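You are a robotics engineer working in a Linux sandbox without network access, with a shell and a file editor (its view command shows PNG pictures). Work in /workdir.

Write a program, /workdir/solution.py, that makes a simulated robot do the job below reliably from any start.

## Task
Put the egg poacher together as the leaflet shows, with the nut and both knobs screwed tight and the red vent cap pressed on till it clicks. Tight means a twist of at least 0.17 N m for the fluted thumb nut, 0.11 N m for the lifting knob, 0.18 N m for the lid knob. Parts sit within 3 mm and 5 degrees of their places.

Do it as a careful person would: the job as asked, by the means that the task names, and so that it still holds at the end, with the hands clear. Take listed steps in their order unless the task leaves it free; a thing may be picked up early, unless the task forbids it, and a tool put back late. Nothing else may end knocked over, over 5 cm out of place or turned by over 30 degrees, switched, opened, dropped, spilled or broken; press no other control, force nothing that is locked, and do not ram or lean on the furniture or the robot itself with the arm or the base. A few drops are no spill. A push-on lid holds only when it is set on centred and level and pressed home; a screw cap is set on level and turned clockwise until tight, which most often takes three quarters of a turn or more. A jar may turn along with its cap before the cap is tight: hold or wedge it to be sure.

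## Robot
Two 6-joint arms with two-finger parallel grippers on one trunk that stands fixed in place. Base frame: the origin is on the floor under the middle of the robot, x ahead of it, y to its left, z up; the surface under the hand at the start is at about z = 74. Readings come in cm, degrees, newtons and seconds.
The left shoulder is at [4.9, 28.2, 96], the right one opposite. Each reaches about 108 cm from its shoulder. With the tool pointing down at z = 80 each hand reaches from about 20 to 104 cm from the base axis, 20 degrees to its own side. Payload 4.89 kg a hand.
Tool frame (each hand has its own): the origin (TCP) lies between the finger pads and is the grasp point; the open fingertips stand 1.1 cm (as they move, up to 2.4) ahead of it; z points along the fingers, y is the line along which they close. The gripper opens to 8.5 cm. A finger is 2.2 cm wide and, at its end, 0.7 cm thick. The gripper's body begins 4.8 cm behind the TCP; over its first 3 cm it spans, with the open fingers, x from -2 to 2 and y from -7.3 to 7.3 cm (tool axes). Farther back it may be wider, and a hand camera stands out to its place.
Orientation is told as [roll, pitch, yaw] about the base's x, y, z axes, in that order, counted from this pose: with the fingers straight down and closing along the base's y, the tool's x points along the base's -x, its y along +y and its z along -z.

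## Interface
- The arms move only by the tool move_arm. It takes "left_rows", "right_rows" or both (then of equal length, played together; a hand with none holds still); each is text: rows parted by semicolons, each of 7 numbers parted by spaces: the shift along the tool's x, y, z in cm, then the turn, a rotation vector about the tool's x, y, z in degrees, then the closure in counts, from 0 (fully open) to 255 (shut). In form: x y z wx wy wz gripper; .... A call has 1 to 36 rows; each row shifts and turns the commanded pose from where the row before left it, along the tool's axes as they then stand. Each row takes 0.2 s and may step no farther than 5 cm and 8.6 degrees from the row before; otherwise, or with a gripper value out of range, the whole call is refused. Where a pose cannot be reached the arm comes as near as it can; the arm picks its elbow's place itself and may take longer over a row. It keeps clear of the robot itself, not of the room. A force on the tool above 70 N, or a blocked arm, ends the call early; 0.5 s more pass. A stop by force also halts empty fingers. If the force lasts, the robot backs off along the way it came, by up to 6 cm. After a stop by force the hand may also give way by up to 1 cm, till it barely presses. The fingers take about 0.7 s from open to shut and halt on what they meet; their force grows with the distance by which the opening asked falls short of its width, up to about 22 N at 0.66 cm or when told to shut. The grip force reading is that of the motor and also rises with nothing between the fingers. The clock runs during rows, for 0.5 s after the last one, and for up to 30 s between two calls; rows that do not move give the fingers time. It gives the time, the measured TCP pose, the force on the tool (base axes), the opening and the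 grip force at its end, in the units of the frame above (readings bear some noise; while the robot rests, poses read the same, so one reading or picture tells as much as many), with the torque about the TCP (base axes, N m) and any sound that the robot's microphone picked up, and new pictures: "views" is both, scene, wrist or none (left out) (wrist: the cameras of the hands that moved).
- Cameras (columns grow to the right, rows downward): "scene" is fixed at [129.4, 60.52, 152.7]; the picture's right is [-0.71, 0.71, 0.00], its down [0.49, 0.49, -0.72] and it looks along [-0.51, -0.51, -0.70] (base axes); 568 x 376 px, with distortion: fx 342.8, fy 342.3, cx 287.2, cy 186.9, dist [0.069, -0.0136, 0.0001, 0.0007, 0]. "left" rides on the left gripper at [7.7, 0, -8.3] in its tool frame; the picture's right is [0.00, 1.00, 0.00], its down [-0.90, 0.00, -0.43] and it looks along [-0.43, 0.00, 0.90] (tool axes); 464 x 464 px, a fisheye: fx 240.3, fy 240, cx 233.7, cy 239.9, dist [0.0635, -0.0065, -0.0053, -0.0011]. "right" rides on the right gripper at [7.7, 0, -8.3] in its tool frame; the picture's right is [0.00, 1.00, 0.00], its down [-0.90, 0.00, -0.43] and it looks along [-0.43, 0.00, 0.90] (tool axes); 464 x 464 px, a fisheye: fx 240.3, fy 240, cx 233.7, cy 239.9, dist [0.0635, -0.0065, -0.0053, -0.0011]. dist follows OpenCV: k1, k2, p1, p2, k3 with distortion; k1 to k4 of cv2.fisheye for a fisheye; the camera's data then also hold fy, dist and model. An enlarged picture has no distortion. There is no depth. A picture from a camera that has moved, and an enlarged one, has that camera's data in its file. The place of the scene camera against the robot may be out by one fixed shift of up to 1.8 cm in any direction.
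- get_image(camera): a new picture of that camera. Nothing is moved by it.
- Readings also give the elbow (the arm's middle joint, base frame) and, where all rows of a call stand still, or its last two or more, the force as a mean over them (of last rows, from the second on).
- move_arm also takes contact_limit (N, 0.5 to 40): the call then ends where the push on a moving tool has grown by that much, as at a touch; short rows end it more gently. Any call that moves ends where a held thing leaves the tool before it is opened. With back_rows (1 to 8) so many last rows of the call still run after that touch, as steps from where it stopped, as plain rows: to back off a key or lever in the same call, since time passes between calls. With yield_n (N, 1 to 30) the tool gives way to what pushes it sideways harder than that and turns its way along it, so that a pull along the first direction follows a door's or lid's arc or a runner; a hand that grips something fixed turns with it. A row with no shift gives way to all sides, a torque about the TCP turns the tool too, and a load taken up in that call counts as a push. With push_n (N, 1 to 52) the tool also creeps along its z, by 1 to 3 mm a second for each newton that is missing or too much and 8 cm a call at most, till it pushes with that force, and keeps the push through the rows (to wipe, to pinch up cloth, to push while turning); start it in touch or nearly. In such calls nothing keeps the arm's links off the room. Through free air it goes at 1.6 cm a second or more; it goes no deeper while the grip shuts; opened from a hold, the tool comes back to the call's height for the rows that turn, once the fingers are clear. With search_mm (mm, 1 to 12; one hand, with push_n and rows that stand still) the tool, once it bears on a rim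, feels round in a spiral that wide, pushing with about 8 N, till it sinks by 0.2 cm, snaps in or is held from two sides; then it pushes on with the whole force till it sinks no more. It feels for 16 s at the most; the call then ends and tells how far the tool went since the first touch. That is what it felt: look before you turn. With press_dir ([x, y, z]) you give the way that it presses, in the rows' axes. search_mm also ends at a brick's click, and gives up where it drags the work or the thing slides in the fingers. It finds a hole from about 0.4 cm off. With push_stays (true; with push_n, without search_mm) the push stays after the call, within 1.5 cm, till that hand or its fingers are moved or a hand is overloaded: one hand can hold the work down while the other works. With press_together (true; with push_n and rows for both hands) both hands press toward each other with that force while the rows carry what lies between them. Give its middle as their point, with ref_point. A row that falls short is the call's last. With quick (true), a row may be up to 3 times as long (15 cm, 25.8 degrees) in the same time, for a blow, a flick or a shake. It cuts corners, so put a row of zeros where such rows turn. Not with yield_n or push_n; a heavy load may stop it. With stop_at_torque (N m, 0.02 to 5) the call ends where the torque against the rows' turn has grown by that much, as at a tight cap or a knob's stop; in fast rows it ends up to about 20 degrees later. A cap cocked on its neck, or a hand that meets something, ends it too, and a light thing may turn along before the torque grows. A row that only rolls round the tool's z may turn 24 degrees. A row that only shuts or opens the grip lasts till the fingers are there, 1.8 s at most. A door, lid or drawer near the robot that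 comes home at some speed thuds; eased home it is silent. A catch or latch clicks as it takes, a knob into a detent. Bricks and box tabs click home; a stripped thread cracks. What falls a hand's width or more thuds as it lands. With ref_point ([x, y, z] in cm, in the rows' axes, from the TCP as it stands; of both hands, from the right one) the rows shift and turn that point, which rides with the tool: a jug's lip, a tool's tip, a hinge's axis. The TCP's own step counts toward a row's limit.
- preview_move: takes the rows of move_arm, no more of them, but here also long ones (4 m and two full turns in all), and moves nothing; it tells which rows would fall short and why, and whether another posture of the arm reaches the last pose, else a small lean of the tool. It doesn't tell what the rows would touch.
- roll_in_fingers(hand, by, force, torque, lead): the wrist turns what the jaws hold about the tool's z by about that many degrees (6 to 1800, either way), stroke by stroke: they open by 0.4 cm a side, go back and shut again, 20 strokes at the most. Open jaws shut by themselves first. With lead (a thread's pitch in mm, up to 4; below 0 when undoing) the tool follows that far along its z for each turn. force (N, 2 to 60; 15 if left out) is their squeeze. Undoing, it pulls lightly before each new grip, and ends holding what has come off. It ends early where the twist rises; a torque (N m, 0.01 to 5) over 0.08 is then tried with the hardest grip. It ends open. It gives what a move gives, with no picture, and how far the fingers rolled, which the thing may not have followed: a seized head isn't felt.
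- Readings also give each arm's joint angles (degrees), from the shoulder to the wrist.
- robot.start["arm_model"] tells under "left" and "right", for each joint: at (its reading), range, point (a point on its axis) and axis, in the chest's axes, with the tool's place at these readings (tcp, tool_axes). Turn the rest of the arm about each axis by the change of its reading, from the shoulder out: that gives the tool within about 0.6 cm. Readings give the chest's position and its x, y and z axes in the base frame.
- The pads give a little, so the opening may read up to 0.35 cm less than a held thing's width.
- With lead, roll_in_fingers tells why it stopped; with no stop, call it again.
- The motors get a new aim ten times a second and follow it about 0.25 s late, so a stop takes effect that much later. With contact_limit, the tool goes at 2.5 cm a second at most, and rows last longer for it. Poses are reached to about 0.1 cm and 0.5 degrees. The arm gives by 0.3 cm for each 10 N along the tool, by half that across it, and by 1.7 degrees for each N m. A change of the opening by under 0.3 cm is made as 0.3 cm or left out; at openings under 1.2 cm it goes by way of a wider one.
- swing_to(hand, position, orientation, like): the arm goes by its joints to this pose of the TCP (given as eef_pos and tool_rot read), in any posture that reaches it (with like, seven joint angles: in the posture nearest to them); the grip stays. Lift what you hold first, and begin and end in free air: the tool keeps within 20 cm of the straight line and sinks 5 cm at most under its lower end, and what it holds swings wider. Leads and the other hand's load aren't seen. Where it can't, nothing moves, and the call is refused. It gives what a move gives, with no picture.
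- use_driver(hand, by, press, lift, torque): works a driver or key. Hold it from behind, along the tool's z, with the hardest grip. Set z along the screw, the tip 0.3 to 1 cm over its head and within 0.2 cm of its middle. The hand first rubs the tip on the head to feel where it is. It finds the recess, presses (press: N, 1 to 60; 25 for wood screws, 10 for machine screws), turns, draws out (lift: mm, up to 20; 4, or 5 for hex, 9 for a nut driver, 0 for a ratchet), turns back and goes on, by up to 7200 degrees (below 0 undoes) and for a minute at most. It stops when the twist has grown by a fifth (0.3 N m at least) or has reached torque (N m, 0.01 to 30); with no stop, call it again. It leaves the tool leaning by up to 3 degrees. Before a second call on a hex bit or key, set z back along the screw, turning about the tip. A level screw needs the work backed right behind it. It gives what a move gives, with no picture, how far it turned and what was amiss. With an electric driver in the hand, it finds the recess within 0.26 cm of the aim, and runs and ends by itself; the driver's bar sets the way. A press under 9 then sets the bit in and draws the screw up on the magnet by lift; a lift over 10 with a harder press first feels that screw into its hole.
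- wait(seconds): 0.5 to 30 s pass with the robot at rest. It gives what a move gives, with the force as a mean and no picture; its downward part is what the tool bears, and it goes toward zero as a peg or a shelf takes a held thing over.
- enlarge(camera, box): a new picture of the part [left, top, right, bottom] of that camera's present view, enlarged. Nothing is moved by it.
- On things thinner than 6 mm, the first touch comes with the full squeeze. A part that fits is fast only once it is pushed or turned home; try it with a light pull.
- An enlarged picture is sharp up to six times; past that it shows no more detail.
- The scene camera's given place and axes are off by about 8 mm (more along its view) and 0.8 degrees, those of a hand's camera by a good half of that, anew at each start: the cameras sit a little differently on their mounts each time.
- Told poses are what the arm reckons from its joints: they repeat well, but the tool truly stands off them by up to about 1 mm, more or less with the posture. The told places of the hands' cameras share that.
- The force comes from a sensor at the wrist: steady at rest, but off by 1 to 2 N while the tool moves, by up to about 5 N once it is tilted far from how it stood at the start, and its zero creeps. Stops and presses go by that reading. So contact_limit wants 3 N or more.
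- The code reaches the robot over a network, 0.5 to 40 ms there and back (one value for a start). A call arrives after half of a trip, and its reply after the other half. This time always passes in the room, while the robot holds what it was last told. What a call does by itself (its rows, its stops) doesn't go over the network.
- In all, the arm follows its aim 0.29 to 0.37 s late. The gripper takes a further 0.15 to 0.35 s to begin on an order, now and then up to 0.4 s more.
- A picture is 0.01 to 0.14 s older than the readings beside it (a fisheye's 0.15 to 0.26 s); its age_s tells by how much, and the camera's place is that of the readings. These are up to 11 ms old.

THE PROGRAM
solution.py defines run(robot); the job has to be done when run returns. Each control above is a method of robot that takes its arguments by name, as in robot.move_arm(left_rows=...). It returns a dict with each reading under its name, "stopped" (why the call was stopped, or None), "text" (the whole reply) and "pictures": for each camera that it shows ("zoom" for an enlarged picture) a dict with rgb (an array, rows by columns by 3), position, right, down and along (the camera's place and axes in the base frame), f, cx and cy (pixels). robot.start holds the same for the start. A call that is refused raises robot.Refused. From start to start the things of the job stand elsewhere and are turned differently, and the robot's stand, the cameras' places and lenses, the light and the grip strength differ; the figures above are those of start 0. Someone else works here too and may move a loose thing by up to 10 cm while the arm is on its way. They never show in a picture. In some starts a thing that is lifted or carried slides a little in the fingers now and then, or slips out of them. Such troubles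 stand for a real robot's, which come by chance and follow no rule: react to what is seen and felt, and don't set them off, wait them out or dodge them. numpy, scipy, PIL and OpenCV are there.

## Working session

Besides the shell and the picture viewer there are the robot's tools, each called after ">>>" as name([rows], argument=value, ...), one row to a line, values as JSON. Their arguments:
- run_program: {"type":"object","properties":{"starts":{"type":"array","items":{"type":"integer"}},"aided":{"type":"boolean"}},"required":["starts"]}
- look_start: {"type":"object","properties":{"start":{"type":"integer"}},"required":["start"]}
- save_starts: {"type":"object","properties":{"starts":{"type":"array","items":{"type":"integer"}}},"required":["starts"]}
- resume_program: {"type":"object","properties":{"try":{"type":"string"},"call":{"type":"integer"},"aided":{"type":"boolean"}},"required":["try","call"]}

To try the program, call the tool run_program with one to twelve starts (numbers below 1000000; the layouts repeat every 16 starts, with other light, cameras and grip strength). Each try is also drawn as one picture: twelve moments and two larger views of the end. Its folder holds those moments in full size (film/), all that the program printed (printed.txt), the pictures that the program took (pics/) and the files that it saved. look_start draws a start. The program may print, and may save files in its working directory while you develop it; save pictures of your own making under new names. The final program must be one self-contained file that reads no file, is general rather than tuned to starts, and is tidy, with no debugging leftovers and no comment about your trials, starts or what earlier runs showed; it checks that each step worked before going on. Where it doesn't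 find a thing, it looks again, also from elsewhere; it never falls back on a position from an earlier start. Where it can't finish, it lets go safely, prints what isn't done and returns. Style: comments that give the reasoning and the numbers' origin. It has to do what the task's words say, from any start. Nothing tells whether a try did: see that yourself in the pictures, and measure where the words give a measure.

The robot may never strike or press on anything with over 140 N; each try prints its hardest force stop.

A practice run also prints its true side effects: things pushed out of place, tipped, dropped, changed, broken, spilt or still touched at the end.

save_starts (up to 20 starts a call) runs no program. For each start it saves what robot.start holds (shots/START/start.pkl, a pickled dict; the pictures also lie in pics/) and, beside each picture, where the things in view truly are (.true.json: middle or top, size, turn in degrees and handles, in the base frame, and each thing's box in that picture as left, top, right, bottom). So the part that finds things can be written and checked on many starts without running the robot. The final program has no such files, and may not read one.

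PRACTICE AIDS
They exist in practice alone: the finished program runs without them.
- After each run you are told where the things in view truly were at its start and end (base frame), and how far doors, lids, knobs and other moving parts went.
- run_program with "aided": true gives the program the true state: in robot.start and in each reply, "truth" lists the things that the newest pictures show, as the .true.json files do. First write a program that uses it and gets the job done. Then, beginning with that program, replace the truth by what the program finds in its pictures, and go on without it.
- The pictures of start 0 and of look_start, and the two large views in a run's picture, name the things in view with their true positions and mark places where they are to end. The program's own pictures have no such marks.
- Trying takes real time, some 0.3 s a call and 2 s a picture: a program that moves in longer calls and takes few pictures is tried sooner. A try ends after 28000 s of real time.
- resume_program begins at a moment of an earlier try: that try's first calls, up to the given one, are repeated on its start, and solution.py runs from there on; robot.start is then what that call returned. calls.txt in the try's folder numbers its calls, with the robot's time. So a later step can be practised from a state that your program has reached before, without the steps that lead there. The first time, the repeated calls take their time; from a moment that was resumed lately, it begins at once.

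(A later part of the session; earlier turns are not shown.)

```bash
cd /workdir && cat src/20_shape* src/25_parts*
```

```text
# ----------------------------------------------------------------------------
# Shapes: unions of convex solids, plus crisp lines such as the rims of holes
# ----------------------------------------------------------------------------

def ring(radius, z, x=0.0, y=0.0, n=48):
    a = np.arange(n) * 2 * np.pi / n
    return np.c_[x + radius * np.cos(a), y + radius * np.sin(a), np.full(n, float(z))]


def lathe(profile, x=0.0, y=0.0, n=48):
    """The corners of a turned solid, from its (radius, height) pairs."""
    return np.vstack([ring(r, z, x, y, n) for r, z in profile])


def rod(radius, z0, z1, x=0.0, y=0.0, n=48):
    return lathe([(radius, z0), (radius, z1)], x, y, n)


def rounded(radius, z0, z1, fillet, below=0.0):
    """The profile of a rod whose upper and lower edges are rounded."""
    a = np.radians([0, 22.5, 45, 67.5, 90])
    top = zip(radius - fillet * (1 - np.cos(a)), z1 - fillet * (1 - np.sin(a)))
    foot = zip(radius - below * (1 - np.cos(a)), z0 + below * (1 - np.sin(a)))
    return [*(foot if below else [(radius, z0)]), *top]


def prism(outline, z0, z1):
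    return np.array([(x, y, z) for z in (z0, z1) for x, y in outline], float)


def block(x0, x1, y0, y1, z0, z1):
    return prism([(x0, y0), (x1, y0), (x1, y1), (x0, y1)], z0, z1)


def stud(radius, z0, z1, x=0.0):
    """A pin or a threaded stud, with its chamfer."""
    return lathe([(radius, z0), (radius, z1 - 0.12), (radius - 0.11, z1)], x, n=24)


def padded(points, profile):
    """A polygon with round corners: the profile turned about each of its points."""
    return np.vstack([lathe(profile, x, y, n=24) for x, y, *_ in points])


class Solid:
    """A convex solid: its faces' planes, and the two faces beside each edge.
    windows are upright holes (x, y, top, radius) through which one sees past it."""

    def __init__(self, corners, windows=()):
        self.corners, self.windows = corners, windows
        self.middle = corners.mean(0)
        self.radius = np.linalg.norm(corners - self.middle, axis=1).max()
        hull = ConvexHull(corners)
        faces, (a, k) = hull.equations, np.nonzero(hull.neighbors >= 0)
        b = hull.neighbors[a, k]
        bend = np.einsum("ij,ij->i", faces[a, :3], faces[b, :3])
        keep = (a < b) & (bend < 0.99999)
        a, b, k = a[keep], b[keep], k[keep]
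        self.ends = np.c_[hull.simplices[a, (k + 1) % 3], hull.simplices[a, (k + 2) % 3]]
        self.sides = faces[a], faces[b]
        self.crisp = bend[keep] < 0.5          # bent by over 60 degrees
        self.planes = np.unique(faces.round(5), axis=0)

    def edges(self, eye):
        """The outline as seen from eye, and the crisp edges that face it."""
        a, b = (side[:, :3] @ eye + side[:, 3] > 0 for side in self.sides)
        return self.ends[(a != b) | (self.crisp & a)]

    def hides(self, points, eye, swell=-0.02):
        """Which lines of sight pass through the solid, grown by swell."""
        rays = eye - points
        miss = np.linalg.norm(np.cross(rays, self.middle - points), axis=1) / np.linalg.norm(rays, axis=1)
        hidden = miss < self.radius + 0.3
        for x, y, top, radius in self.windows:
            heights = np.array([np.full(len(points), top), np.maximum(points[:, 2], self.corners[:, 2].min())])
            through = points + rays * ((heights - points[:, 2]) / rays[:, 2])[..., None]
            hidden &= np.hypot(through[..., 0] - x, through[..., 1] - y).max(0) > radius - swell
        at_point = points[hidden] @ self.planes[:, :3].T + self.planes[:, 3] - swell
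        slope = rays[hidden] @ self.planes[:, :3].T
        cross = -at_point / np.where(abs(slope) < 1e-9, 1e-9, slope)
        enter = np.where(slope <= -1e-9, cross, 0).max(1)
        leave = np.where(slope > -1e-9, cross, 1).min(1)
        hidden[hidden] = np.maximum(enter, 0) < np.minimum(leave, 1)
        return hidden


class Shape:
    """What a camera sees of a part. While it stands upright, edges below floor
    are left out, since shadows and the table's reflection blur them."""

    def __init__(self, solids, lines=(), floor=0.05):
        self.solids = [s if isinstance(s, Solid) else Solid(s) for s in solids]
        self.floor = floor
        pieces = [s.corners for s in self.solids] + list(lines)
        self.corners = np.vstack(pieces)
        self.first = np.cumsum([0] + [len(p) for p in pieces])
        loops = [np.arange(a, b) for a, b in zip(self.first[len(solids):], self.first[len(solids) + 1:])]
        self.lines = [np.c_[i, np.roll(i, -1)] for i in loops]
        low, high = self.corners.min(0), self.corners.max(0)
        self.middle, self.radius = (low + high) / 2, max(high - low) / 2

    def edge_points(self, eye, spacing):
        """Points on the edges that face eye, and the edges' directions."""
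        ends = np.vstack([s.edges(eye) + i for s, i in zip(self.solids, self.first)] + self.lines)
        a, b = self.corners[ends[:, 0]], self.corners[ends[:, 1]]
        length = np.linalg.norm(b - a, axis=1)
        total = np.cumsum(length)
        at = np.arange(spacing / 2, total[-1], spacing)
        k = np.searchsorted(total, at)
        along = (b - a)[k] / length[k, None]
        return b[k] - along * (total[k] - at)[:, None], along

    def lowest(self, pose):
        return min(apply(pose, self.corners)[:, 2].min(), pose[2, 3])

    def resting(self, pose, floor):
        """The pose raised or lowered till the shape touches this level."""
        return raised(pose, floor - self.lowest(pose))

    def about_middle(self, x=0.0, y=0.0, z=0.0):
        """The pose that turns the shape about its middle by this rotation vector."""
        return shift(*self.middle) @ turn(x, y, z) @ shift(*-self.middle)

    def unhidden(self, points, eye):
        seen = np.ones(len(points), bool)
        for solid in self.solids:
            seen[seen] = ~solid.hides(points[seen], eye)
        return seen


def tube(r0, r1, z0, z1, x=0.0):
    """A round obstacle: (is round, middle, middle radius, half sizes)."""
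    return np.array([1, x, 0, (z0 + z1) / 2, (r0 + r1) / 2 if r0 else 0, (r1 - r0) / 2 if r0 else r1, 99, (z1 - z0) / 2]), 0


def box(x0, x1, half_width, z0, z1, yaw=0.0):
    """A square obstacle, told like a round one; yaw turns it about the part's axis."""
    return np.array([0, (x0 + x1) / 2, 0, (z0 + z1) / 2, 0, (x1 - x0) / 2, half_width, (z1 - z0) / 2]), yaw


def distance_to(body, pose, points):
    """The signed distance of each point from the obstacles that make up a body."""
    best = np.inf
    for (is_round, x, y, z, radius, *half), yaw in body:
        p = apply(inv(pose @ level(0, 0, 0, yaw)), points) - (x, y, z)
        if is_round:
            p[..., 0] = np.hypot(p[..., 0], p[..., 1]) - radius
        out = abs(p) - half
        best = np.minimum(best, np.linalg.norm(np.maximum(out, 0), axis=-1) + np.minimum(out.max(-1), 0))
    return best


# ----------------------------------------------------------------------------
# The parts. Sizes are measured from enlarged pictures. Each part's origin lies
# on its axis at its foot; the handle's is the hole at its inner end.
# ----------------------------------------------------------------------------

FULL_OPENING = 8.52


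def tip_ahead(opening):
    """How far the fingertips stand ahead of the TCP: they swing on a 5.75 cm
    link, from the stated 1.1 cm when open to 2.4 cm when shut."""
    return math.sqrt(5.75 ** 2 - (opening / 2 - 0.56) ** 2) - 3.3


# hold is the tool's pose in the part's frame; fits says that the part can be
# put in its place with this grip, and not only be moved about the table.
Grip = namedtuple("Grip", "hold width opening cost fits")
LEANS = (0, 6, -6, 12, -12, 17, -17, 22, -22, 27, -27, 32, -32, 37, -37, 44, -44, 50)
ROLLS = (0, 8, -8, 15, -15)


def grip_at(tip, heading, lean, width, fits, play=1.6, roll=0.0, cost=0.0):
    """The grip whose fingertips' middle lies at tip. Upright fingers are liked best."""
    hold = level(*tip, heading) @ turn(y=-lean) @ turn(x=roll) @ TOOL_DOWN @ shift(z=-tip_ahead(width))
    return Grip(hold, width, min(width + play, FULL_OPENING), cost + abs(lean) / 25 + abs(roll) / 12, fits)


def pinch(floor, width, headings, fit_lean=-1, x=0.0, rolls=(0,), **more):
    """Grips on an upright piece at x, with the fingertips no lower than floor.
    Leaning fingers reach farther; their lowest corner then stays near the
    piece's axis, so that the pads still cover it."""
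    grips = []
    for heading, lean, roll in itertools.product(headings, LEANS, rolls):
        a, way = math.radians(lean), math.radians(heading)
        ahead = np.sign(lean) * (1.1 * math.cos(a) - 1.1 + 0.6 * min(1, abs(lean) / 25))
        rise = 1.1 * abs(math.sin(a)) + width / 2 * abs(math.sin(math.radians(roll)))
        tip = x + ahead * math.cos(way), ahead * math.sin(way), floor + rise
        grips.append(grip_at(tip, heading, lean, width, abs(lean) <= fit_lean and not roll, roll=roll, **more))
    return grips


def tab_grips():
    """A cup goes into the pan held by the two narrow edges of its tab: between
    tab and pan wall there is no room for a finger. The pads end 0.15 cm outside
    the tab, and can lean only away from the wall. With the camera on the outer
    side the fingers hide most of the cup."""
    grips = []
    for lean in (0, 12, 22):
        a = math.radians(lean)
        tip = 3.45 + 0.3 * math.tan(a) - 1.1 * math.cos(a), 0, 3.2 + 1.3 * math.tan(a) - 1.1 * math.sin(a)
        grips += [grip_at(tip, 0, lean, 1.8, True, 0.8), grip_at(tip, 180, -lean, 1.8, True, 0.8, cost=0.7)]
    return grips


def fallen_grips(kind, pose):
    """Grips on a small part in any attitude; the fingers close along the level. If that
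    is across its axis, a turn about that line stands it up. The other grips, and those
    with one side of the pads, are for a part that has rolled against something."""
    height, girth = kind.girth
    toward, grips = math.degrees(math.atan2(pose[1, 2], pose[0, 2])), []
    for heading in toward + np.arange(0, 360, 30):
        closing = level(0, 0, 0, heading)[:3, 1]
        if abs(closing @ pose[:3, 2]) < 0.15:
            point, width, leans, cost = apply(pose, (0, 0, height)), girth, range(-66, 67, 6), 0
        else:
            middle = apply(pose, kind.shape.middle)
            spread = (apply(pose, kind.shape.corners) - middle) @ closing
            point, width = middle + closing * (spread.max() + spread.min()) / 2, round(np.ptp(spread), 1)
            leans, cost = range(-48, 49, 12), width / kind.shape.radius
        for lean, depth, aside in itertools.product(leans, (1.0, 0.6, 0.3, 0.1), (0, 0.5, -0.5, 0.8, -0.8)):
            hold = inv(pose) @ tool_pose(point, heading, lean) @ shift(aside, 0, depth - tip_ahead(width))
            grips.append(Grip(hold, width, min(width + 1.6, FULL_OPENING), cost + abs(lean) / 50 + 1 - depth + 2 * aside ** 2, False))
    return grips


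class Kind:
    """shape is what a camera sees, body what the arms must keep clear of.
    The part looks alike after a turn by period (0: after any turn). A part that
    can fall over has a girth: the height and width at which it is then gripped.
    includes names another kind that is drawn as a piece of this shape. patches
    are the pieces that each need a close-up, where one would show too little."""

    def __init__(self, name, shape, body, period, grips=(), girth=None, includes=None, patches=None):
        self.name, self.shape, self.body, self.period = name, shape, body, period
        self.grips, self.girth, self.includes = grips, girth, includes
        self.patches = patches or [shape.corners]

    @cached_property
    def marks(self):
        """What shows how the part is turned: the pieces off its axis, if it has any."""
        solids = [s for s in self.shape.solids if math.hypot(*s.middle[:2]) > 1]
        return Shape(solids, floor=self.shape.floor) if solids else self.shape

    @cached_property
    def whole(self):
        """The shape down to its foot, so that all attitudes are judged alike."""
        shape = copy.copy(self.shape)
        shape.floor = -1
        return shape

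    @cached_property
    def balls(self):
        """Points that fill the part, each with its depth under the surface."""
        step = max(0.7, self.shape.radius / 6)
        low, high = self.shape.corners.min(0), self.shape.corners.max(0)
        axes = [np.linspace(a, b, math.ceil((b - a) / step) + 1) for a, b in zip(low, high)]
        points = np.stack(np.meshgrid(*axes), -1).reshape(-1, 3)
        depth = -distance_to(self.body, np.eye(4), points)
        return np.c_[points, np.maximum(depth, 0)][depth > -0.4 * step]


ALL_ROUND = range(0, 360, 15)
FLATS = np.arange(22.5, 360, 45)        # a grip across an eight-sided piece turns it to these headings
ARMS = (90, 210, 330)                   # the trivet's arms, from the handle (leaflet, step 4)
HOLES = (45, 135, 225, 315)             # the plate's holes (steps 5 and 7)
VENT = -90                              # the lid's vent (the view from above)
HOLE_RING = 5.2
HOLE_DISCS = [(*level(0, 0, 0, a)[:2, 0] * HOLE_RING, 0.3, 3.05) for a in HOLES]
HANDLE_OUTLINE = [(-1.08, -1.1), (13, -1.39), (16.68, -0.97), (16.68, 0.97), (13, 1.39), (-1.08, 1.1)]

PAN = Kind(
    "pan",
    Shape([Solid(rod(9.4, 0, 7, n=96), [(0, 0, 7, 9.18)]), block(9.4, 15.2, -1.37, 1.37, 4.15, 4.6),
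           stud(0.3, 4.6, 6.1, 11.1), stud(0.29, 4.6, 7.0, 13.6)], [ring(9.18, 7, n=96)], floor=4.2),
    [tube(9.2, 9.6, 0, 7), tube(0, 9.4, 0, 0.4), box(9.4, 15.2, 1.4, 2, 4.6), tube(0, 0.3, 4, 6.1, 11.1),
     tube(0, 0.3, 4, 7, 13.6)], 360, patches=[ring(9.4, 7), block(9.4, 15.2, -1.4, 1.4, 4.6, 7)])
HANDLE = Kind(
    "handle",
    Shape([prism(HANDLE_OUTLINE, 0, 1.55)], [ring(r, 1.55, x, n=24) for r, x in ((0.32, 0), (0.32, 2.5), (0.38, 15.15))]),
    [box(-1.1, 16.7, 1.4, 0, 1.6)], 360,
    # It is fitted with the camera toward its inner end, where it sees the holes and the pins.
    [grip for x, width in ((1.0, 2.25), (5.0, 2.45), (7.5, 2.55), (10.0, 2.65), (13.0, 2.75)) for heading in (0, 180)
     for grip in pinch(0.3, width, [heading], 27 if heading == 0 and 4 < x < 11 else -1, x, ROLLS, cost=abs(x - 5) / 5)])
HANDLE_SEAT = shift(11.1, 0, 4.6)
# The handle hides the bracket that showed how the pan is turned, and takes its place.
HANDLED_PAN = Kind(
    "pan",
    Shape([PAN.shape.solids[0], apply(HANDLE_SEAT, HANDLE.shape.corners[:12])], [ring(9.18, 7, n=96)], floor=4.7),
    PAN.body, 360, includes=HANDLE, patches=[ring(9.4, 7), apply(HANDLE_SEAT, HANDLE.shape.corners)])
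NUT = Kind(
    "nut",
    Shape([np.vstack([padded(ring(0.85, 0, n=8), rounded(0.42, 1.35, 2.52, 0.2)), ring(0.8, 1.15)]), rod(0.8, 0, 1.15)],
          [ring(0.42, 0, n=24)]),
    [tube(0, 1.27, 0, 2.5)], 45, pinch(0.8, 2.45, FLATS, 0, rolls=ROLLS), (1.8, 2.45))
TRIVET = Kind(
    "trivet",
    Shape([apply(turn(z=a), block(0, 9, -0.56, 0.56, 0, 0.38)) for a in ARMS]
          + [lathe([(1.42, 0), (1.42, 0.45), (0.9, 0.72)]), rod(0.9, 0.72, 3.2), stud(0.395, 3.2, 5.8)]),
    [box(0, 9, 0.6, 0, 0.4, a) for a in ARMS] + [tube(0, 0.9, 0, 3.2), tube(0, 0.4, 0, 5.8)], 120,
    pinch(1.1, 1.8, ALL_ROUND, 22))
PLATE = Kind(
    "plate",
    Shape([Solid(rod(8.85, 0, 0.3, n=96), HOLE_DISCS), rod(1.1, 0.3, 1.82)],
          [ring(0.41, 1.82, n=24)] + [ring(r, z, x, y) for x, y, z, r in HOLE_DISCS]),
    [tube(0, 8.85, 0, 0.3), tube(0, 1.1, 0, 1.8)], 90, pinch(0.5, 2.05, FLATS, 22))
LIFTING_KNOB = Kind(
    "lifting knob",
    Shape([padded(ring(0.8, 0, n=6), rounded(0.545, 1.4, 2.52, 0.3)), rod(0.9, 0, 1.4)], [ring(0.52, 0, n=24)]),
    [tube(0, 1.35, 0, 2.5)], 60, pinch(0.8, 2.5, range(0, 360, 60), 0, rolls=ROLLS), (1.85, 2.55))
CUP = Kind(
    "cup",
    Shape([rod(3.4, 2.6, 2.9), lathe([(1.9, 0), (2.9, 2.6)]),
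           padded([(x, y) for x in (3.05, 3.15) for y in (-0.74, 0.74)], rounded(0.15, 2.9, 4.8, 0.14))], [ring(2.7, 2.9)]),
    [tube(0, 2.4, 0, 1.3), tube(0, 3.0, 1.3, 2.6), tube(0, 3.4, 2.6, 2.9), box(2.9, 3.3, 0.9, 2.9, 4.8)], 360,
    tab_grips() + pinch(1.5, 6.8, [a for a in ALL_ROUND if abs(wrap(a, 180)) <= 45])
    + pinch(3.2, 0.4, (90, 270), x=3.1, cost=0.5) + pinch(3.1, 1.8, (0, 180), x=3.1, rolls=ROLLS, cost=0.5), (2.75, 6.8))
# Likewise the four cups hide the plate's holes.
FILLED_PLATE = Kind(
    "plate",
    Shape(PLATE.shape.solids + [rod(3.4, 0.3, 0.6, x, y) for x, y, *_ in HOLE_DISCS],
          [ring(2.7, 0.6, x, y) for x, y, *_ in HOLE_DISCS]),
    PLATE.body, 90, includes=CUP)
LID = Kind(
    "lid",
    Shape([Solid(rod(9.8, 0.72, 1.06, n=96), [(0, 0, 1.06, 8.7)]), rod(1.29, 3.2, 4.82), stud(0.39, 4.82, 6.9),
           rod(0.9, 2.1, 3.02, 6.0), stud(0.4, 3.02, 4.1, 6.0)], [ring(8.7, 1.06, n=96)]),
    [tube(0, 9.8, 0, 1.1), tube(0, 7, 0, 2.3), tube(0, 4, 0, 3.1), tube(0, 1.3, 0, 4.8), tube(0, 0.4, 0, 6.9),
     tube(0, 0.9, 0, 3, 6.0), tube(0, 0.4, 0, 4.1, 6.0)], 360, pinch(3.45, 2.6, ALL_ROUND, 30))
GUARD = Kind(
    "finger guard",
    Shape([rod(2.79, 0, 0.4), rod(1.1, 0.4, 1.2)], [ring(0.44, z, n=24) for z in (0, 1.2)]),
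    [tube(0, 2.8, 0, 0.4), tube(0, 1.1, 0, 1.2)], 0, pinch(0.55, 2.2, ALL_ROUND, 22), (0.2, 5.6))
LID_KNOB = Kind(
    "lid knob",
    Shape([lathe(rounded(1.99, 1.55, 2.98, 0.33, 0.38)), rod(1.07, 0, 1.55)], [ring(0.52, 0, n=24)]),
    [tube(0, 2, 1.5, 3), tube(0, 1.05, 0, 1.5)], 0, pinch(1.0, 4.0, ALL_ROUND, 0), (2.27, 4.0))
CAP = Kind(
    "vent cap",
    Shape([lathe(rounded(0.895, 0, 1.68, 0.2))], [ring(0.5, 0, n=24)]),
    [tube(0, 0.9, 0, 1.7)], 0,
    pinch(0.4, 1.8, ALL_ROUND, 12) + pinch(0.75, 1.8, range(0, 360, 10), rolls=ROLLS, play=1.2, cost=0.5), (0.85, 1.8))
# The leaflet's origin is the middle of its lower edge; it faces along x and leans back by 30 degrees.
BOARD = shift(z=0.5) @ turn(y=-30)
LEAFLET = Kind(
    "leaflet",
    Shape([apply(BOARD, block(-0.1, 0, -21, 21, 0, 29.7))]),
    [box(-19.3, 0.2, 21, 0, 0.6)], 360)


class Part:
    def __init__(self, kind, pose):
        self.kind, self.pose = kind, pose
        self.base = None             # the part that it sits on, once it is in its place
        self.seat = None             # and that place, in the frame of the base
        self.riders = []             # the parts that sit on it
        self.lost = False            # it has to be looked for
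        self.fallen = False          # it lies tilted, or on something else than the table
        self.fast = False            # it is screwed tight or pressed home
        self.checked = False         # it has been seen to sit as it should
        self.swept = 0               # how often it has been swept nearer
        self.catches = 0             # how often it has caught on its way in
        self.allowance = np.zeros(2)     # and how far to the side it is therefore aimed
        self.misses = []             # the hands, and their poses, with which a grip on it failed

    @property
    def look(self):
        """What it is fitted with in pictures."""
        if any(rider.kind is NUT and rider.fast for rider in self.riders):
            return HANDLED_PAN
        return FILLED_PLATE if sum(rider.kind is CUP for rider in self.riders) == len(HOLES) else self.kind

    @property
    def loose(self):
        return self.base is None and self.kind not in (PAN, LEAFLET)

    @property
    def astray(self):
        """Nothing is known of where it is."""
        return self.lost and self.loose

    def join(self, base, seat):
        self.base, self.seat = base, seat
        base.riders.append(self)

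    def part_from_base(self):
        self.base.riders.remove(self)
        self.base, self.fast, self.checked = None, False, False

    def move(self, pose):
        for rider in self.riders:
            rider.move(pose @ inv(self.pose) @ rider.pose)
        self.pose = pose

    def covers(self, point):
        """Whether the part stands on this spot of the table."""
        return self.distance(np.array([(*point[:2], self.pose[2, 3] + z) for z in (0.15, 1.0)])).min() < 0.3

    def distance(self, points):
        near = distance_to(self.kind.body, self.pose, points)
        if self.kind is LEAFLET:
            near = np.minimum(near, distance_to([box(-0.6, 0.1, 21, 0, 30)], self.pose @ BOARD, points))
        return near

    @property
    def middle(self):
        return apply(self.pose, self.kind.shape.middle)


COUNTS = {PAN: 1, LID: 1, PLATE: 1, TRIVET: 1, HANDLE: 1, CUP: 4, GUARD: 1, LID_KNOB: 1, NUT: 1, LIFTING_KNOB: 1, CAP: 1}
# Until the table has been seen, the arms keep out of a block as high as the leaflet.
UNSEEN = Kind("unseen", Shape([block(22, 130, -90, 90, 0, 27)]), [box(22, 130, 90, 0, 27)], 0)
```

```bash
cd /workdir && cat src/30_view* src/35_find*
```

```text
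# ----------------------------------------------------------------------------
# Pictures, and fitting a shape's edges to them
# ----------------------------------------------------------------------------

def sample(image, uv):
    """The image's values at these pixels; uv is rows x columns x 2."""
    return cv2.remap(image, uv.astype(np.float32), None, cv2.INTER_LINEAR, borderMode=cv2.BORDER_REPLICATE)


# An edge counts fully from this step in tone over two pixels; grain stays under half of it.
EDGE = 0.12


def edge_field(tones, blur):
    """Each pixel's edge as a vector at twice the angle of its normal, so that
    it does not matter which side is the brighter. It is 1 long on the crest
    of any clear edge, however strong, and falls off beside it."""
    tones = cv2.GaussianBlur(tones, (0, 0), blur)
    du, dv = (cv2.Sobel(tones, -1, k, 1 - k, scale=blur / 8) for k in (1, 0))
    field = cv2.merge([(du * du - dv * dv).sum(2), 2 * (du * dv).sum(2)])
    power = np.hypot(field[..., 0], field[..., 1]) + 1e-9
    crest = cv2.dilate(power, np.ones((2 * math.ceil(1.5 * blur) + 1,) * 2, np.uint8))
    return field * (np.tanh(crest * (2 / EDGE) ** 2) / np.sqrt(power * crest))[..., None]


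def doubled(normals):
    u, v = normals.T
    return np.c_[u * u - v * v, 2 * u * v]


class View:
    """A picture with its camera. mount corrects the told place of the camera;
    blinds are (solid, pose) pairs that stand in front of it."""

    def __init__(self, picture, mount=np.eye(4), blinds=()):
        self.lens = {k: v for k, v in picture.items() if k != "rgb"}
        self.rgb = picture["rgb"]
        self.told = shift(*picture["position"])
        u, _, vt = np.linalg.svd(np.c_[picture["right"], picture["down"], picture["along"]])
        self.told[:3, :3] = u @ vt
        self.pose = self.told @ mount
        self.blinds = list(blinds)

    def pixels(self, points, pose=None):
        x, y, z = np.moveaxis(apply(inv(self.pose if pose is None else pose), points), -1, 0)
        lens = self.lens
        k = lens.get("dist")
        if lens.get("model") == "fisheye":
            r = np.hypot(x, y) + 1e-9
            angle = np.minimum(np.arctan2(r, z), 1.4)
            scale = angle * np.polyval([*k[::-1], 1], angle ** 2) / r
            a, b = x * scale, y * scale
        else:
            a, b = x / np.maximum(z, 1e-3), y / np.maximum(z, 1e-3)
            if k is not None:
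                r2 = np.minimum(a * a + b * b, 2.0)
                scale = np.polyval([k[4], k[1], k[0], 1], r2)
                a, b = (a * scale + 2 * k[2] * a * b + k[3] * (r2 + 2 * a * a),
                        b * scale + 2 * k[3] * a * b + k[2] * (r2 + 2 * b * b))
        return np.stack([lens["cx"] + lens["f"] * a, lens["cy"] + lens.get("fy", lens["f"]) * b], -1)

    def inside(self, uv, border=4):
        h, w = self.rgb.shape[:2]
        ok = (uv.min(-1) > border) & (uv[..., 0] < w - 1 - border) & (uv[..., 1] < h - 1 - border)
        if self.lens.get("model") == "fisheye":      # its corners are black
            ok &= np.hypot(uv[..., 0] - self.lens["cx"], uv[..., 1] - self.lens["cy"]) < 0.55 * w
        return ok

    def unhidden(self, points):
        seen = np.ones(len(points), bool)
        for solid, pose in self.blinds:
            back = inv(pose)
            seen[seen] = ~solid.hides(apply(back, points[seen]), apply(back, self.pose[:3, 3]), 0.12)
        return seen

    def pixel_size(self, point):
        return np.linalg.norm(point - self.pose[:3, 3]) / self.lens["f"]

    @cached_property
    def tones(self):
        """Brightness, redness and yellowness as logarithms, so that neither
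        exposure nor colour cast changes an edge's strength. The two colours
        count more, because wood grain and shadows are mostly brightness."""
        r, g, b = cv2.split(np.log(cv2.GaussianBlur(self.rgb.astype(np.float32), (0, 0), 0.7) + 25))
        return cv2.merge([(r + g + b) / 3, 1.5 * (r - g), 1.0 * (g - b)])

    def outline(self, shape, pose, count):
        """Up to count visible edge points of a part: in its own frame, as
        pixels, and the normals there."""
        eye = apply(inv(pose), self.pose[:3, 3])
        size = self.pixel_size(apply(pose, shape.middle))
        points, along = shape.edge_points(eye, min(2 * size, shape.radius / 12))
        shown = (points[:, 2] > shape.floor) | (tilt_of(pose) > 45)
        keep = np.nonzero(shown & self.inside(self.pixels(apply(pose, points))))[0]
        keep = keep[::len(keep) // (3 * count) + 1]
        keep = keep[shape.unhidden(points[keep], eye)]
        keep = keep[self.unhidden(apply(pose, points[keep]))]
        keep = keep[::len(keep) // count + 1]
        points, along = points[keep], along[keep]
        uv = self.pixels(apply(pose, points))
        way = self.pixels(apply(pose, points + 0.01 * along)) - uv
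        length = np.linalg.norm(way, axis=1)
        seen = length > 0.003 / size      # not seen end-on
        return points[seen], uv[seen], way[seen, ::-1] * [1, -1] / length[seen, None]

    def edges_near(self, uv, normals, reach):
        """Per point: how far along its normal the best edge lies, and its strength."""
        steps = np.arange(-reach - 1.5, reach + 1.6, 0.5)
        line = uv[:, None] + steps[None, :, None] * normals[:, None]
        beside = normals[:, None, ::-1] * [1, -1]
        tones = sum(sample(self.tones, line + k * beside) for k in (-2, -1, 0, 1, 2)) / 5
        step = np.linalg.norm(tones[:, 4:] - tones[:, :-4], axis=2)
        mid, before, after = step[:, 1:-1], step[:, :-2], step[:, 2:]
        at = steps[3:-3]
        merit = np.sqrt(mid) * np.exp(-0.5 * (at / (0.7 * reach)) ** 2) * ((mid >= before) & (mid > after))
        i, k = np.arange(len(uv)), merit.argmax(1)
        a, b, c = before[i, k], mid[i, k], after[i, k]
        offset = at[k] + 0.25 * np.clip((a - c) / np.minimum(a - 2 * b + c, -1e-6), -1, 1)
        return offset, b * (merit[i, k] > 0)


# The ways in which a pose may stray when a part is fitted: each column is a
# shift and turn in the part's frame, one sigma long. The last is about its axis.
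UPRIGHT = np.diag([2, 2, 0, 0, 0, 10.0])
ANY_HEIGHT = np.diag([2, 2, 1, 0, 0, 10.0])
ANY_POSE = np.diag([0.5, 0.5, 0.5, 2.5, 2.5, 5])
# Until the nut holds it, the handle droops by 3 degrees over the bracket's end.
DROOPING = np.c_[[0, 0, 0.2, 0, 3, 0], UPRIGHT]


def on_the_level(pose):
    """UPRIGHT for a part in any attitude: it slides and turns on the level plane."""
    return np.kron(np.eye(2), pose[:3, :3].T) @ UPRIGHT


def ranked(shape, views, poses, span, grain, count=160, plane=np.eye(2, 3)):
    """Slides each pose by up to span cm over a plane, in steps of grain, to
    where its outline best meets the pictures' edges. The best come first."""
    axis = np.arange(-math.ceil(span / grain), math.ceil(span / grain) + 1) * grain
    moves = np.array([(a, b) for a in axis for b in axis if math.hypot(a, b) <= span + grain / 2]) @ plane
    scores = np.zeros((len(poses), len(moves)))
    for view in views:
        field = edge_field(view.tones, max(1.0, 0.7 * grain / view.pixel_size(apply(poses[0], shape.middle))))
        for k, pose in enumerate(poses):
            points, _, normals = view.outline(shape, pose, count)
            if len(points):
                moved = view.pixels(apply(pose, points)[None] + moves[:, None])
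                met = np.maximum((sample(field, moved) * doubled(normals)).sum(2), 0) - 0.1
                scores[k] += (met * view.inside(moved)).sum(1) / max(len(points), count / 2)
    return [shift(*moves[scores[k].argmax()]) @ poses[k] for k in np.argsort(-scores.max(1), kind="stable")]


def search(shape, views, poses, span, grain, count=160):
    return ranked(shape, views, poses, span, grain, count)[0]


def edge_terms(shape, view, pose, reach, count=500):
    """One picture's share in a fit: how far each edge lies from the outline
    (pixels), its weight, and how that changes with the part's and with the
    camera's pose."""
    points, uv, normals = view.outline(shape, pose, count)
    if len(points) < 8:
        return np.zeros(0), np.zeros(0), np.zeros((0, 6)), np.zeros((0, 6))
    offset, strength = view.edges_near(uv, normals, reach)
    placed, probes = apply(pose, points), [nudge(d) for d in np.eye(6) * 0.01]
    by_part = [((view.pixels(apply(pose @ d, points)) - uv) * normals).sum(1) / 0.01 for d in probes]
    by_camera = [((view.pixels(placed, view.pose @ d) - uv) * normals).sum(1) / 0.01 for d in probes]
    return offset, np.clip(2 * strength / EDGE - 0.6, 0, 1), np.array(by_part).T, np.array(by_camera).T


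def robust_step(offset, weight, slopes, reach, strayed):
    """A Gauss-Newton step, in sigmas, that ignores stray edges and keeps near the prior."""
    step = np.zeros(len(strayed))
    for share in (0.8, 0.5, 0.3, 0.25, 0.25):
        # Neighbouring points share their errors, so each counts as 1.5 px uncertain.
        w = weight / (1 + ((offset - slopes @ step) / (share * reach)) ** 2) ** 2 / 1.5 ** 2
        step = np.linalg.solve(slopes.T @ (slopes * w[:, None]) + np.eye(len(step)), slopes.T @ (w * offset) - strayed)
    return step


def fit(shape, views, pose, leeway=UPRIGHT, reaches=(8, 5, 3.5, 2.5, 2.5)):
    """Refines a pose; also gives the share of the outline that lies on edges."""
    first, strayed = pose, np.zeros(leeway.shape[1])
    for reach in reaches:
        offset, weight, slopes, _ = map(np.concatenate, zip(*(edge_terms(shape, v, pose, reach) for v in views)))
        if len(offset) < 20:
            return first, 0.0
        # The shape's own errors do not average out: a picture is worth some 40 points.
        step = robust_step(offset, weight * min(1, 40 * len(views) / len(offset)), slopes @ leeway, reach, strayed)
        pose, strayed = pose @ nudge(leeway @ step), strayed + step
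    return pose, float(np.mean(weight * (abs(offset - slopes @ leeway @ step) < 1.3)))


def agreement(shape, views, pose):
    """The share of the outline that lies on edges, with the pose as it is."""
    return fit(shape, views, pose, 0 * UPRIGHT, [2.5])[1]


def evidence(shape, views, pose):
    """The length of outline that lies on edges, less the length that doesn't, and
    their share: of two poses that both fit, this prefers the one that explains more.
    The bore counts threefold, since it alone tells a part's foot from its top."""
    met, weights = [np.zeros(1)], [np.ones(1)]
    for view in views:
        # Views from different postures disagree by up to a millimetre.
        points, uv, normals = view.outline(shape, fit(shape, [view], pose, np.eye(6, 3) * 0.1, (5, 3))[0], 9999)
        if len(points):
            offset, strength = view.edges_near(uv, normals, 2.5)
            met.append(np.clip(2 * strength / EDGE - 0.6, 0, 1) * (abs(offset) < 1.5))
            weights.append(1 + 2 * (np.hypot(points[:, 0], points[:, 1]) < 0.6))
    met, weights = np.concatenate(met), np.concatenate(weights)
    return float(weights @ (2 * met - 1)), float(met.mean())


def near_and_far(view, pose, distances=(0, -0.8, 0.8, -1.6, 1.6, -2.4, 2.4)):
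    """The pose moved along the line of sight; if not told, by as much as a
    camera may be out along its view before it is calibrated."""
    way = pose[:3, 3] - view.pose[:3, 3]
    return [shift(*(way * far / np.linalg.norm(way))) @ pose for far in distances]


def fit_mount(shape, views, pose):
    """Finds the camera's error on its mount from several views of one part
    that stood still. Gives the mount, the part's pose and the share on edges."""
    # The stated errors of a hand camera, which are larger along its view.
    sigma = np.r_[ANY_HEIGHT.diagonal(), 0.5, 0.5, 1.5, 0.6, 0.6, 0.6]
    # Each view is first fitted alone, since the error moves it by many pixels.
    own = [fit(shape, [v], search(shape, [v], near_and_far(v, pose), 2.0, 0.1), ANY_POSE) for v in views]
    seen = [inv(v.pose) @ p for v, (p, _) in zip(views, own)]
    mount, strayed = np.eye(4), np.zeros(12)
    for _ in range(4):
        rows = []
        for view, local in zip(views, seen):
            trial = copy.copy(view)
            trial.pose = view.told @ mount
            points, uv, normals = view.outline(shape, view.pose @ local, 200)
            now = trial.pixels(apply(pose, points))
            moved = [trial.pixels(apply(pose @ nudge(d), points)) for d in np.eye(6) * 0.01]
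            moved += [trial.pixels(apply(pose, points), trial.pose @ nudge(d)) for d in np.eye(6) * 0.01]
            rows.append((((uv - now) * normals).sum(1), np.array([((m - now) * normals).sum(1) / 0.01 for m in moved]).T))
        offset, slopes = map(np.concatenate, zip(*rows))
        step = robust_step(offset, np.ones(len(offset)), slopes * sigma, 200, strayed)
        pose, mount, strayed = pose @ nudge((step * sigma)[:6]), mount @ nudge((step * sigma)[6:]), strayed + step
    for reach in (7, 5, 4, 3):
        for view in views:
            view.pose = view.told @ mount
        offset, weight, a, b = map(np.concatenate, zip(*(edge_terms(shape, v, pose, reach) for v in views)))
        step = robust_step(offset, weight, np.c_[a, b] * sigma, reach, strayed)
        pose, mount, strayed = pose @ nudge((step * sigma)[:6]), mount @ nudge((step * sigma)[6:]), strayed + step
    for view in views:
        view.pose = view.told @ mount
    return mount, pose, float(np.mean(weight * (abs(offset) < 1.5)))


# ----------------------------------------------------------------------------
# Finding parts: first by colour and size from above, then by their edges
# ----------------------------------------------------------------------------

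# Redness and yellowness against those of the wooden table, as View.tones measures them.
HUES = {"table": (0, 0), "grey": (-0.31, -0.12), "yellow": (-0.12, 0.37), "blue": (-0.74, -0.45), "red": (0.82, -0.09)}
HUE_OF = {CUP: "yellow", LIFTING_KNOB: "blue", CAP: "red"}
CELL = 0.3               # cm; the side of a square of the map from above
GRAIN = 0.15             # the wood is up to this much lighter or darker than its mean, as a logarithm
WIDEST_LOOK = 48         # degrees from straight down; farther out the parts' sides hide their tops

Sighting = namedtuple("Sighting", "score kind pose")


def about_middle(kind, angle):
    """The turn of a part on the spot: about its axis, or the handle's middle."""
    x = kind.shape.middle[0] if kind is HANDLE else 0
    return level(x, 0, 0, angle) @ shift(-x)


@lru_cache(maxsize=None)
def stencils(kind):
    """A part's widest level from above: its height, and for each turn that
    matters the turn, the cells that the part covers and a band around them."""
    top = kind.shape.solids[0].corners[:, 2].max()
    solids = [s for s in kind.shape.solids if abs(s.corners[:, 2].max() - top) < 0.1]
    half = math.ceil((kind.shape.radius + 2) / CELL)
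    angles = {HANDLE: range(0, 180, 6), TRIVET: range(0, 120, 6), PLATE: range(0, 90, 10)}.get(kind, [0])
    result = []
    for angle in angles:
        pose = shift(-kind.shape.middle[0] * (kind is HANDLE)) @ about_middle(kind, angle)
        cover = np.zeros((2 * half + 1,) * 2, np.uint8)
        for solid in solids:
            corners = np.rint(apply(pose, solid.corners)[:, :2] / CELL * 0.97).astype(np.int32) + half
            cv2.fillConvexPoly(cover, cv2.convexHull(corners), 1)
        for x, y, _, radius in HOLE_DISCS * (kind is PLATE):
            cv2.circle(cover, np.rint(apply(pose, (x, y, 0))[:2] / CELL).astype(int) + half, round(radius / CELL), 0, -1)
        away = cv2.distanceTransform(1 - cover, cv2.DIST_L2, 3) * CELL
        band = (away > 0.5) & (away < 1.4)
        result.append((pose, (cover / cover.sum()).astype(np.float32), (band / band.sum()).astype(np.float32)))
    return top, result


class HueMap:
    """A picture's colours, sorted into the known hues and redrawn from above.
    What the known parts cover is left out."""

    def __init__(self, view, table, known=()):
        self.view, self.table = view, table
        self.free = np.ones(view.rgb.shape[:2], np.float32)
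        for solid, pose in view.blinds + [(solid, part.pose) for part in known for solid in part.kind.shape.solids]:
            corners = view.pixels(apply(pose, solid.corners))
            if view.inside(corners).any():
                outline = cv2.convexHull(corners.astype(np.int32))
                cv2.fillConvexPoly(self.free, outline, 0)
                cv2.polylines(self.free, [outline], True, 0, 5 if known else 1)
        reach = (view.pose[2, 3] - table) * math.tan(math.radians(WIDEST_LOOK))
        self.xs, self.ys = (np.arange(c - reach, c + reach, CELL) for c in view.pose[:2, 3])
        tones, inside, free = self.redrawn(0)
        # The table is the reddest of the large things in view.
        colours = tones[inside & free, 1:]
        self.wood = np.median(colours[colours[:, 0] > np.percentile(colours[:, 0], 35)], 0)

    def redrawn(self, height):
        """For each cell of the level at this height: its tones, whether it is in the picture, and whether it is free."""
        points = np.stack([*np.meshgrid(self.xs, self.ys), np.full((len(self.ys), len(self.xs)), self.table + height)], -1)
        uv = self.view.pixels(points)
        return sample(self.view.tones, uv), self.view.inside(uv), sample(self.free, uv) > 0.9

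    def patches(self, kind, height, fallen):
        """The cells that may show this part, and those that may lie around it."""
        tones, inside, free = self.redrawn(height)
        nearest = np.argmin([np.linalg.norm(tones[..., 1:] - self.wood - hue, axis=2) for hue in HUES.values()], 0)
        own, table = ((nearest == list(HUES).index(name)) & inside & free for name in (HUE_OF.get(kind, "grey"), "table"))
        if not fallen:
            return own, table
        if kind in HUE_OF:
            return own, ~own
        if not kind.girth:
            return own, table | inside & ~free
        # Chrome mirrors the wood, and the table's gloss is grey too. But a small
        # part stands out from what is around it by more than the grain does.
        brightness = (40 * tones[..., 0]).astype(np.uint8)
        odd = np.clip(cv2.absdiff(brightness, cv2.medianBlur(brightness, 25)) / 40 / GRAIN - 1, 0, 1) * free
        return odd * inside, (1 - odd) * inside

    def sightings(self, kind, count, fallen=False):
        """The likeliest places of a part: its own hue with table all round it.
        A fallen one may also lie beside other parts or, if it is coloured, on them."""
        height, turns = stencils(kind)
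        own, around = np.float32(self.patches(kind, height, fallen))
        scores = np.array([cv2.filter2D(own, -1, cover, borderType=cv2.BORDER_CONSTANT)
                           * cv2.filter2D(around, -1, band, borderType=cv2.BORDER_CONSTANT) for _, cover, band in turns])
        best, found = scores.max(0), []
        for _ in range(count):
            row, col = np.unravel_index(best.argmax(), best.shape)
            pose = shift(self.xs[col], self.ys[row], self.table) @ turns[scores[:, row, col].argmax()][0]
            found.append(Sighting(float(best[row, col]), kind, pose))
            cv2.circle(best, (int(col), int(row)), round(max(1.5 * kind.shape.radius, 3) / CELL), 0, -1)
        return found


def locate(kind, views, pose, span, sweep=0.0, leeway=UPRIGHT):
    """Fits a part that lies within span cm and sweep degrees of pose."""
    shape, leeway = kind.shape, leeway if kind.period or tilt_of(pose) > 45 else leeway[:, :-1]
    grain = max(span / 14, shape.radius / 45)
    # Long or three-armed things meet no edge until their turn is nearly right.
    turns = np.arange(-12, 13, 3) if sweep and kind in (HANDLE, TRIVET, PLATE, HANDLED_PAN, FILLED_PLATE) else [0]
    found = search(shape, views, [pose @ about_middle(kind, a) for a in turns], span, grain)
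    # Where little of the part shows, the search may be misled by what stands around it.
    searched, kept = fit(shape, views, found, leeway), fit(shape, views, pose, leeway)
    pose, share = searched if searched[1] > kept[1] + 0.03 else kept
    if grain > 0.15:         # so coarse a search may have laid one edge of a rim on the other
        finer = fit(shape, views, search(shape, views, [pose], 0.45, 0.05), leeway, (3, 2.5))
        pose, share = finer if finer[1] > share else (pose, share)
    if not (sweep > 12 and kind.period):
        return pose, share
    if kind is HANDLE:      # only its holes tell its two ends apart
        turned = [pose @ about_middle(kind, 180)] * (sweep >= 180)
    else:
        half = min(sweep, kind.period / 2)
        sectors = np.array_split(np.linspace(-half, half, math.ceil(half) + 1), math.ceil(half / 20))
        turned = [search(kind.marks, views, [pose @ turn(z=a) for a in sector], shape.radius / 70, shape.radius / 70, 80)
                  for sector in sectors]
    fits = [(pose, share)] + [fit(shape, views, p, leeway) for p in turned]
    return max(fits, key=lambda result: result[1] + agreement(kind.marks, views, result[0]))


def identify(kind, view, pose):
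    """Fits a sighting in a picture whose camera may be uncalibrated."""
    pose = search(kind.shape, [view], near_and_far(view, pose), 1.5, max(0.1, kind.shape.radius / 45), 80)
    return locate(kind, [view], pose, 0.8, 180, ANY_HEIGHT)


def attitudes(kind):
    """The turns about its middle in which a part may land. A wide one falls flat
    or onto something; a small one may lie any way up, and its spin hardly shows."""
    tilts = range(0, 181, 30) if kind.girth else (0, 15, 30, 45)
    spins = [0] if kind.girth or kind is LID else range(0, min(kind.period, 180), 6)
    turns = []
    for tilt, spin in itertools.product(tilts, spins):
        for way in np.linspace(0, 2 * np.pi, max(1, round(16 * math.sin(math.radians(tilt)))), endpoint=False):
            turns.append(kind.shape.about_middle(tilt * math.cos(way), tilt * math.sin(way)) @ kind.shape.about_middle(z=spin))
    return turns


def coarse_grain(kind):
    return float(np.clip(kind.shape.radius / 8, 0.15, 0.5))


def guesses(kind, views, middle, span, floor):
    """The attitudes and places near middle that best match the pictures; upright is
    always among them. floor is the level on which the part rests, or None if not known."""
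    poses = [shift(*middle - kind.shape.middle) @ attitude for attitude in attitudes(kind)]
    if floor is not None:
        poses = [kind.shape.resting(pose, floor) for pose in poses]
    found = ranked(kind.whole, views, poses, span, coarse_grain(kind), 80)
    return found[:6 if kind.girth else 3] + [min(found, key=lambda pose: round(tilt_of(pose)))]


def climb(kind, views, pose, far=0.0):
    """Fits a part in any attitude: finds its distance from the first camera to within
    far cm, and then follows the edges uphill in ever smaller steps of height and turn."""
    shape, grain = kind.whole, coarse_grain(kind)
    pose = search(shape, views, near_and_far(views[0], pose, np.arange(-far, far + 0.1, 2 * grain)), 2 * grain, grain, 80)
    for step in np.maximum(grain * np.array([1, 1, 0.7, 0.7, 0.5, 0.3, 0.2]), 0.06):
        turns = np.vstack([np.eye(3), -np.eye(3)]) * math.degrees(1.5 * step / shape.radius)
        poses = [raised(pose, z) for z in (0, step, -step)] + [pose @ shape.about_middle(*t) for t in turns]
        pose = search(shape, views, poses, 2 * step, step, 80)
    return fit(shape, views, pose, ANY_POSE)


def find_leaflet(views, table):
    """The leaflet stands between the arms and faces away from the robot."""
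    poses = [level(x, y, table, yaw) for x in range(30, 85, 12) for y in range(-24, 37, 12) for yaw in (-6, 0, 6)]
    pose = search(LEAFLET.shape, views, poses, 9, 1.0, 60)
    return search(LEAFLET.shape, views, [pose @ turn(z=a) for a in range(-6, 7)], 2, 0.4)
```

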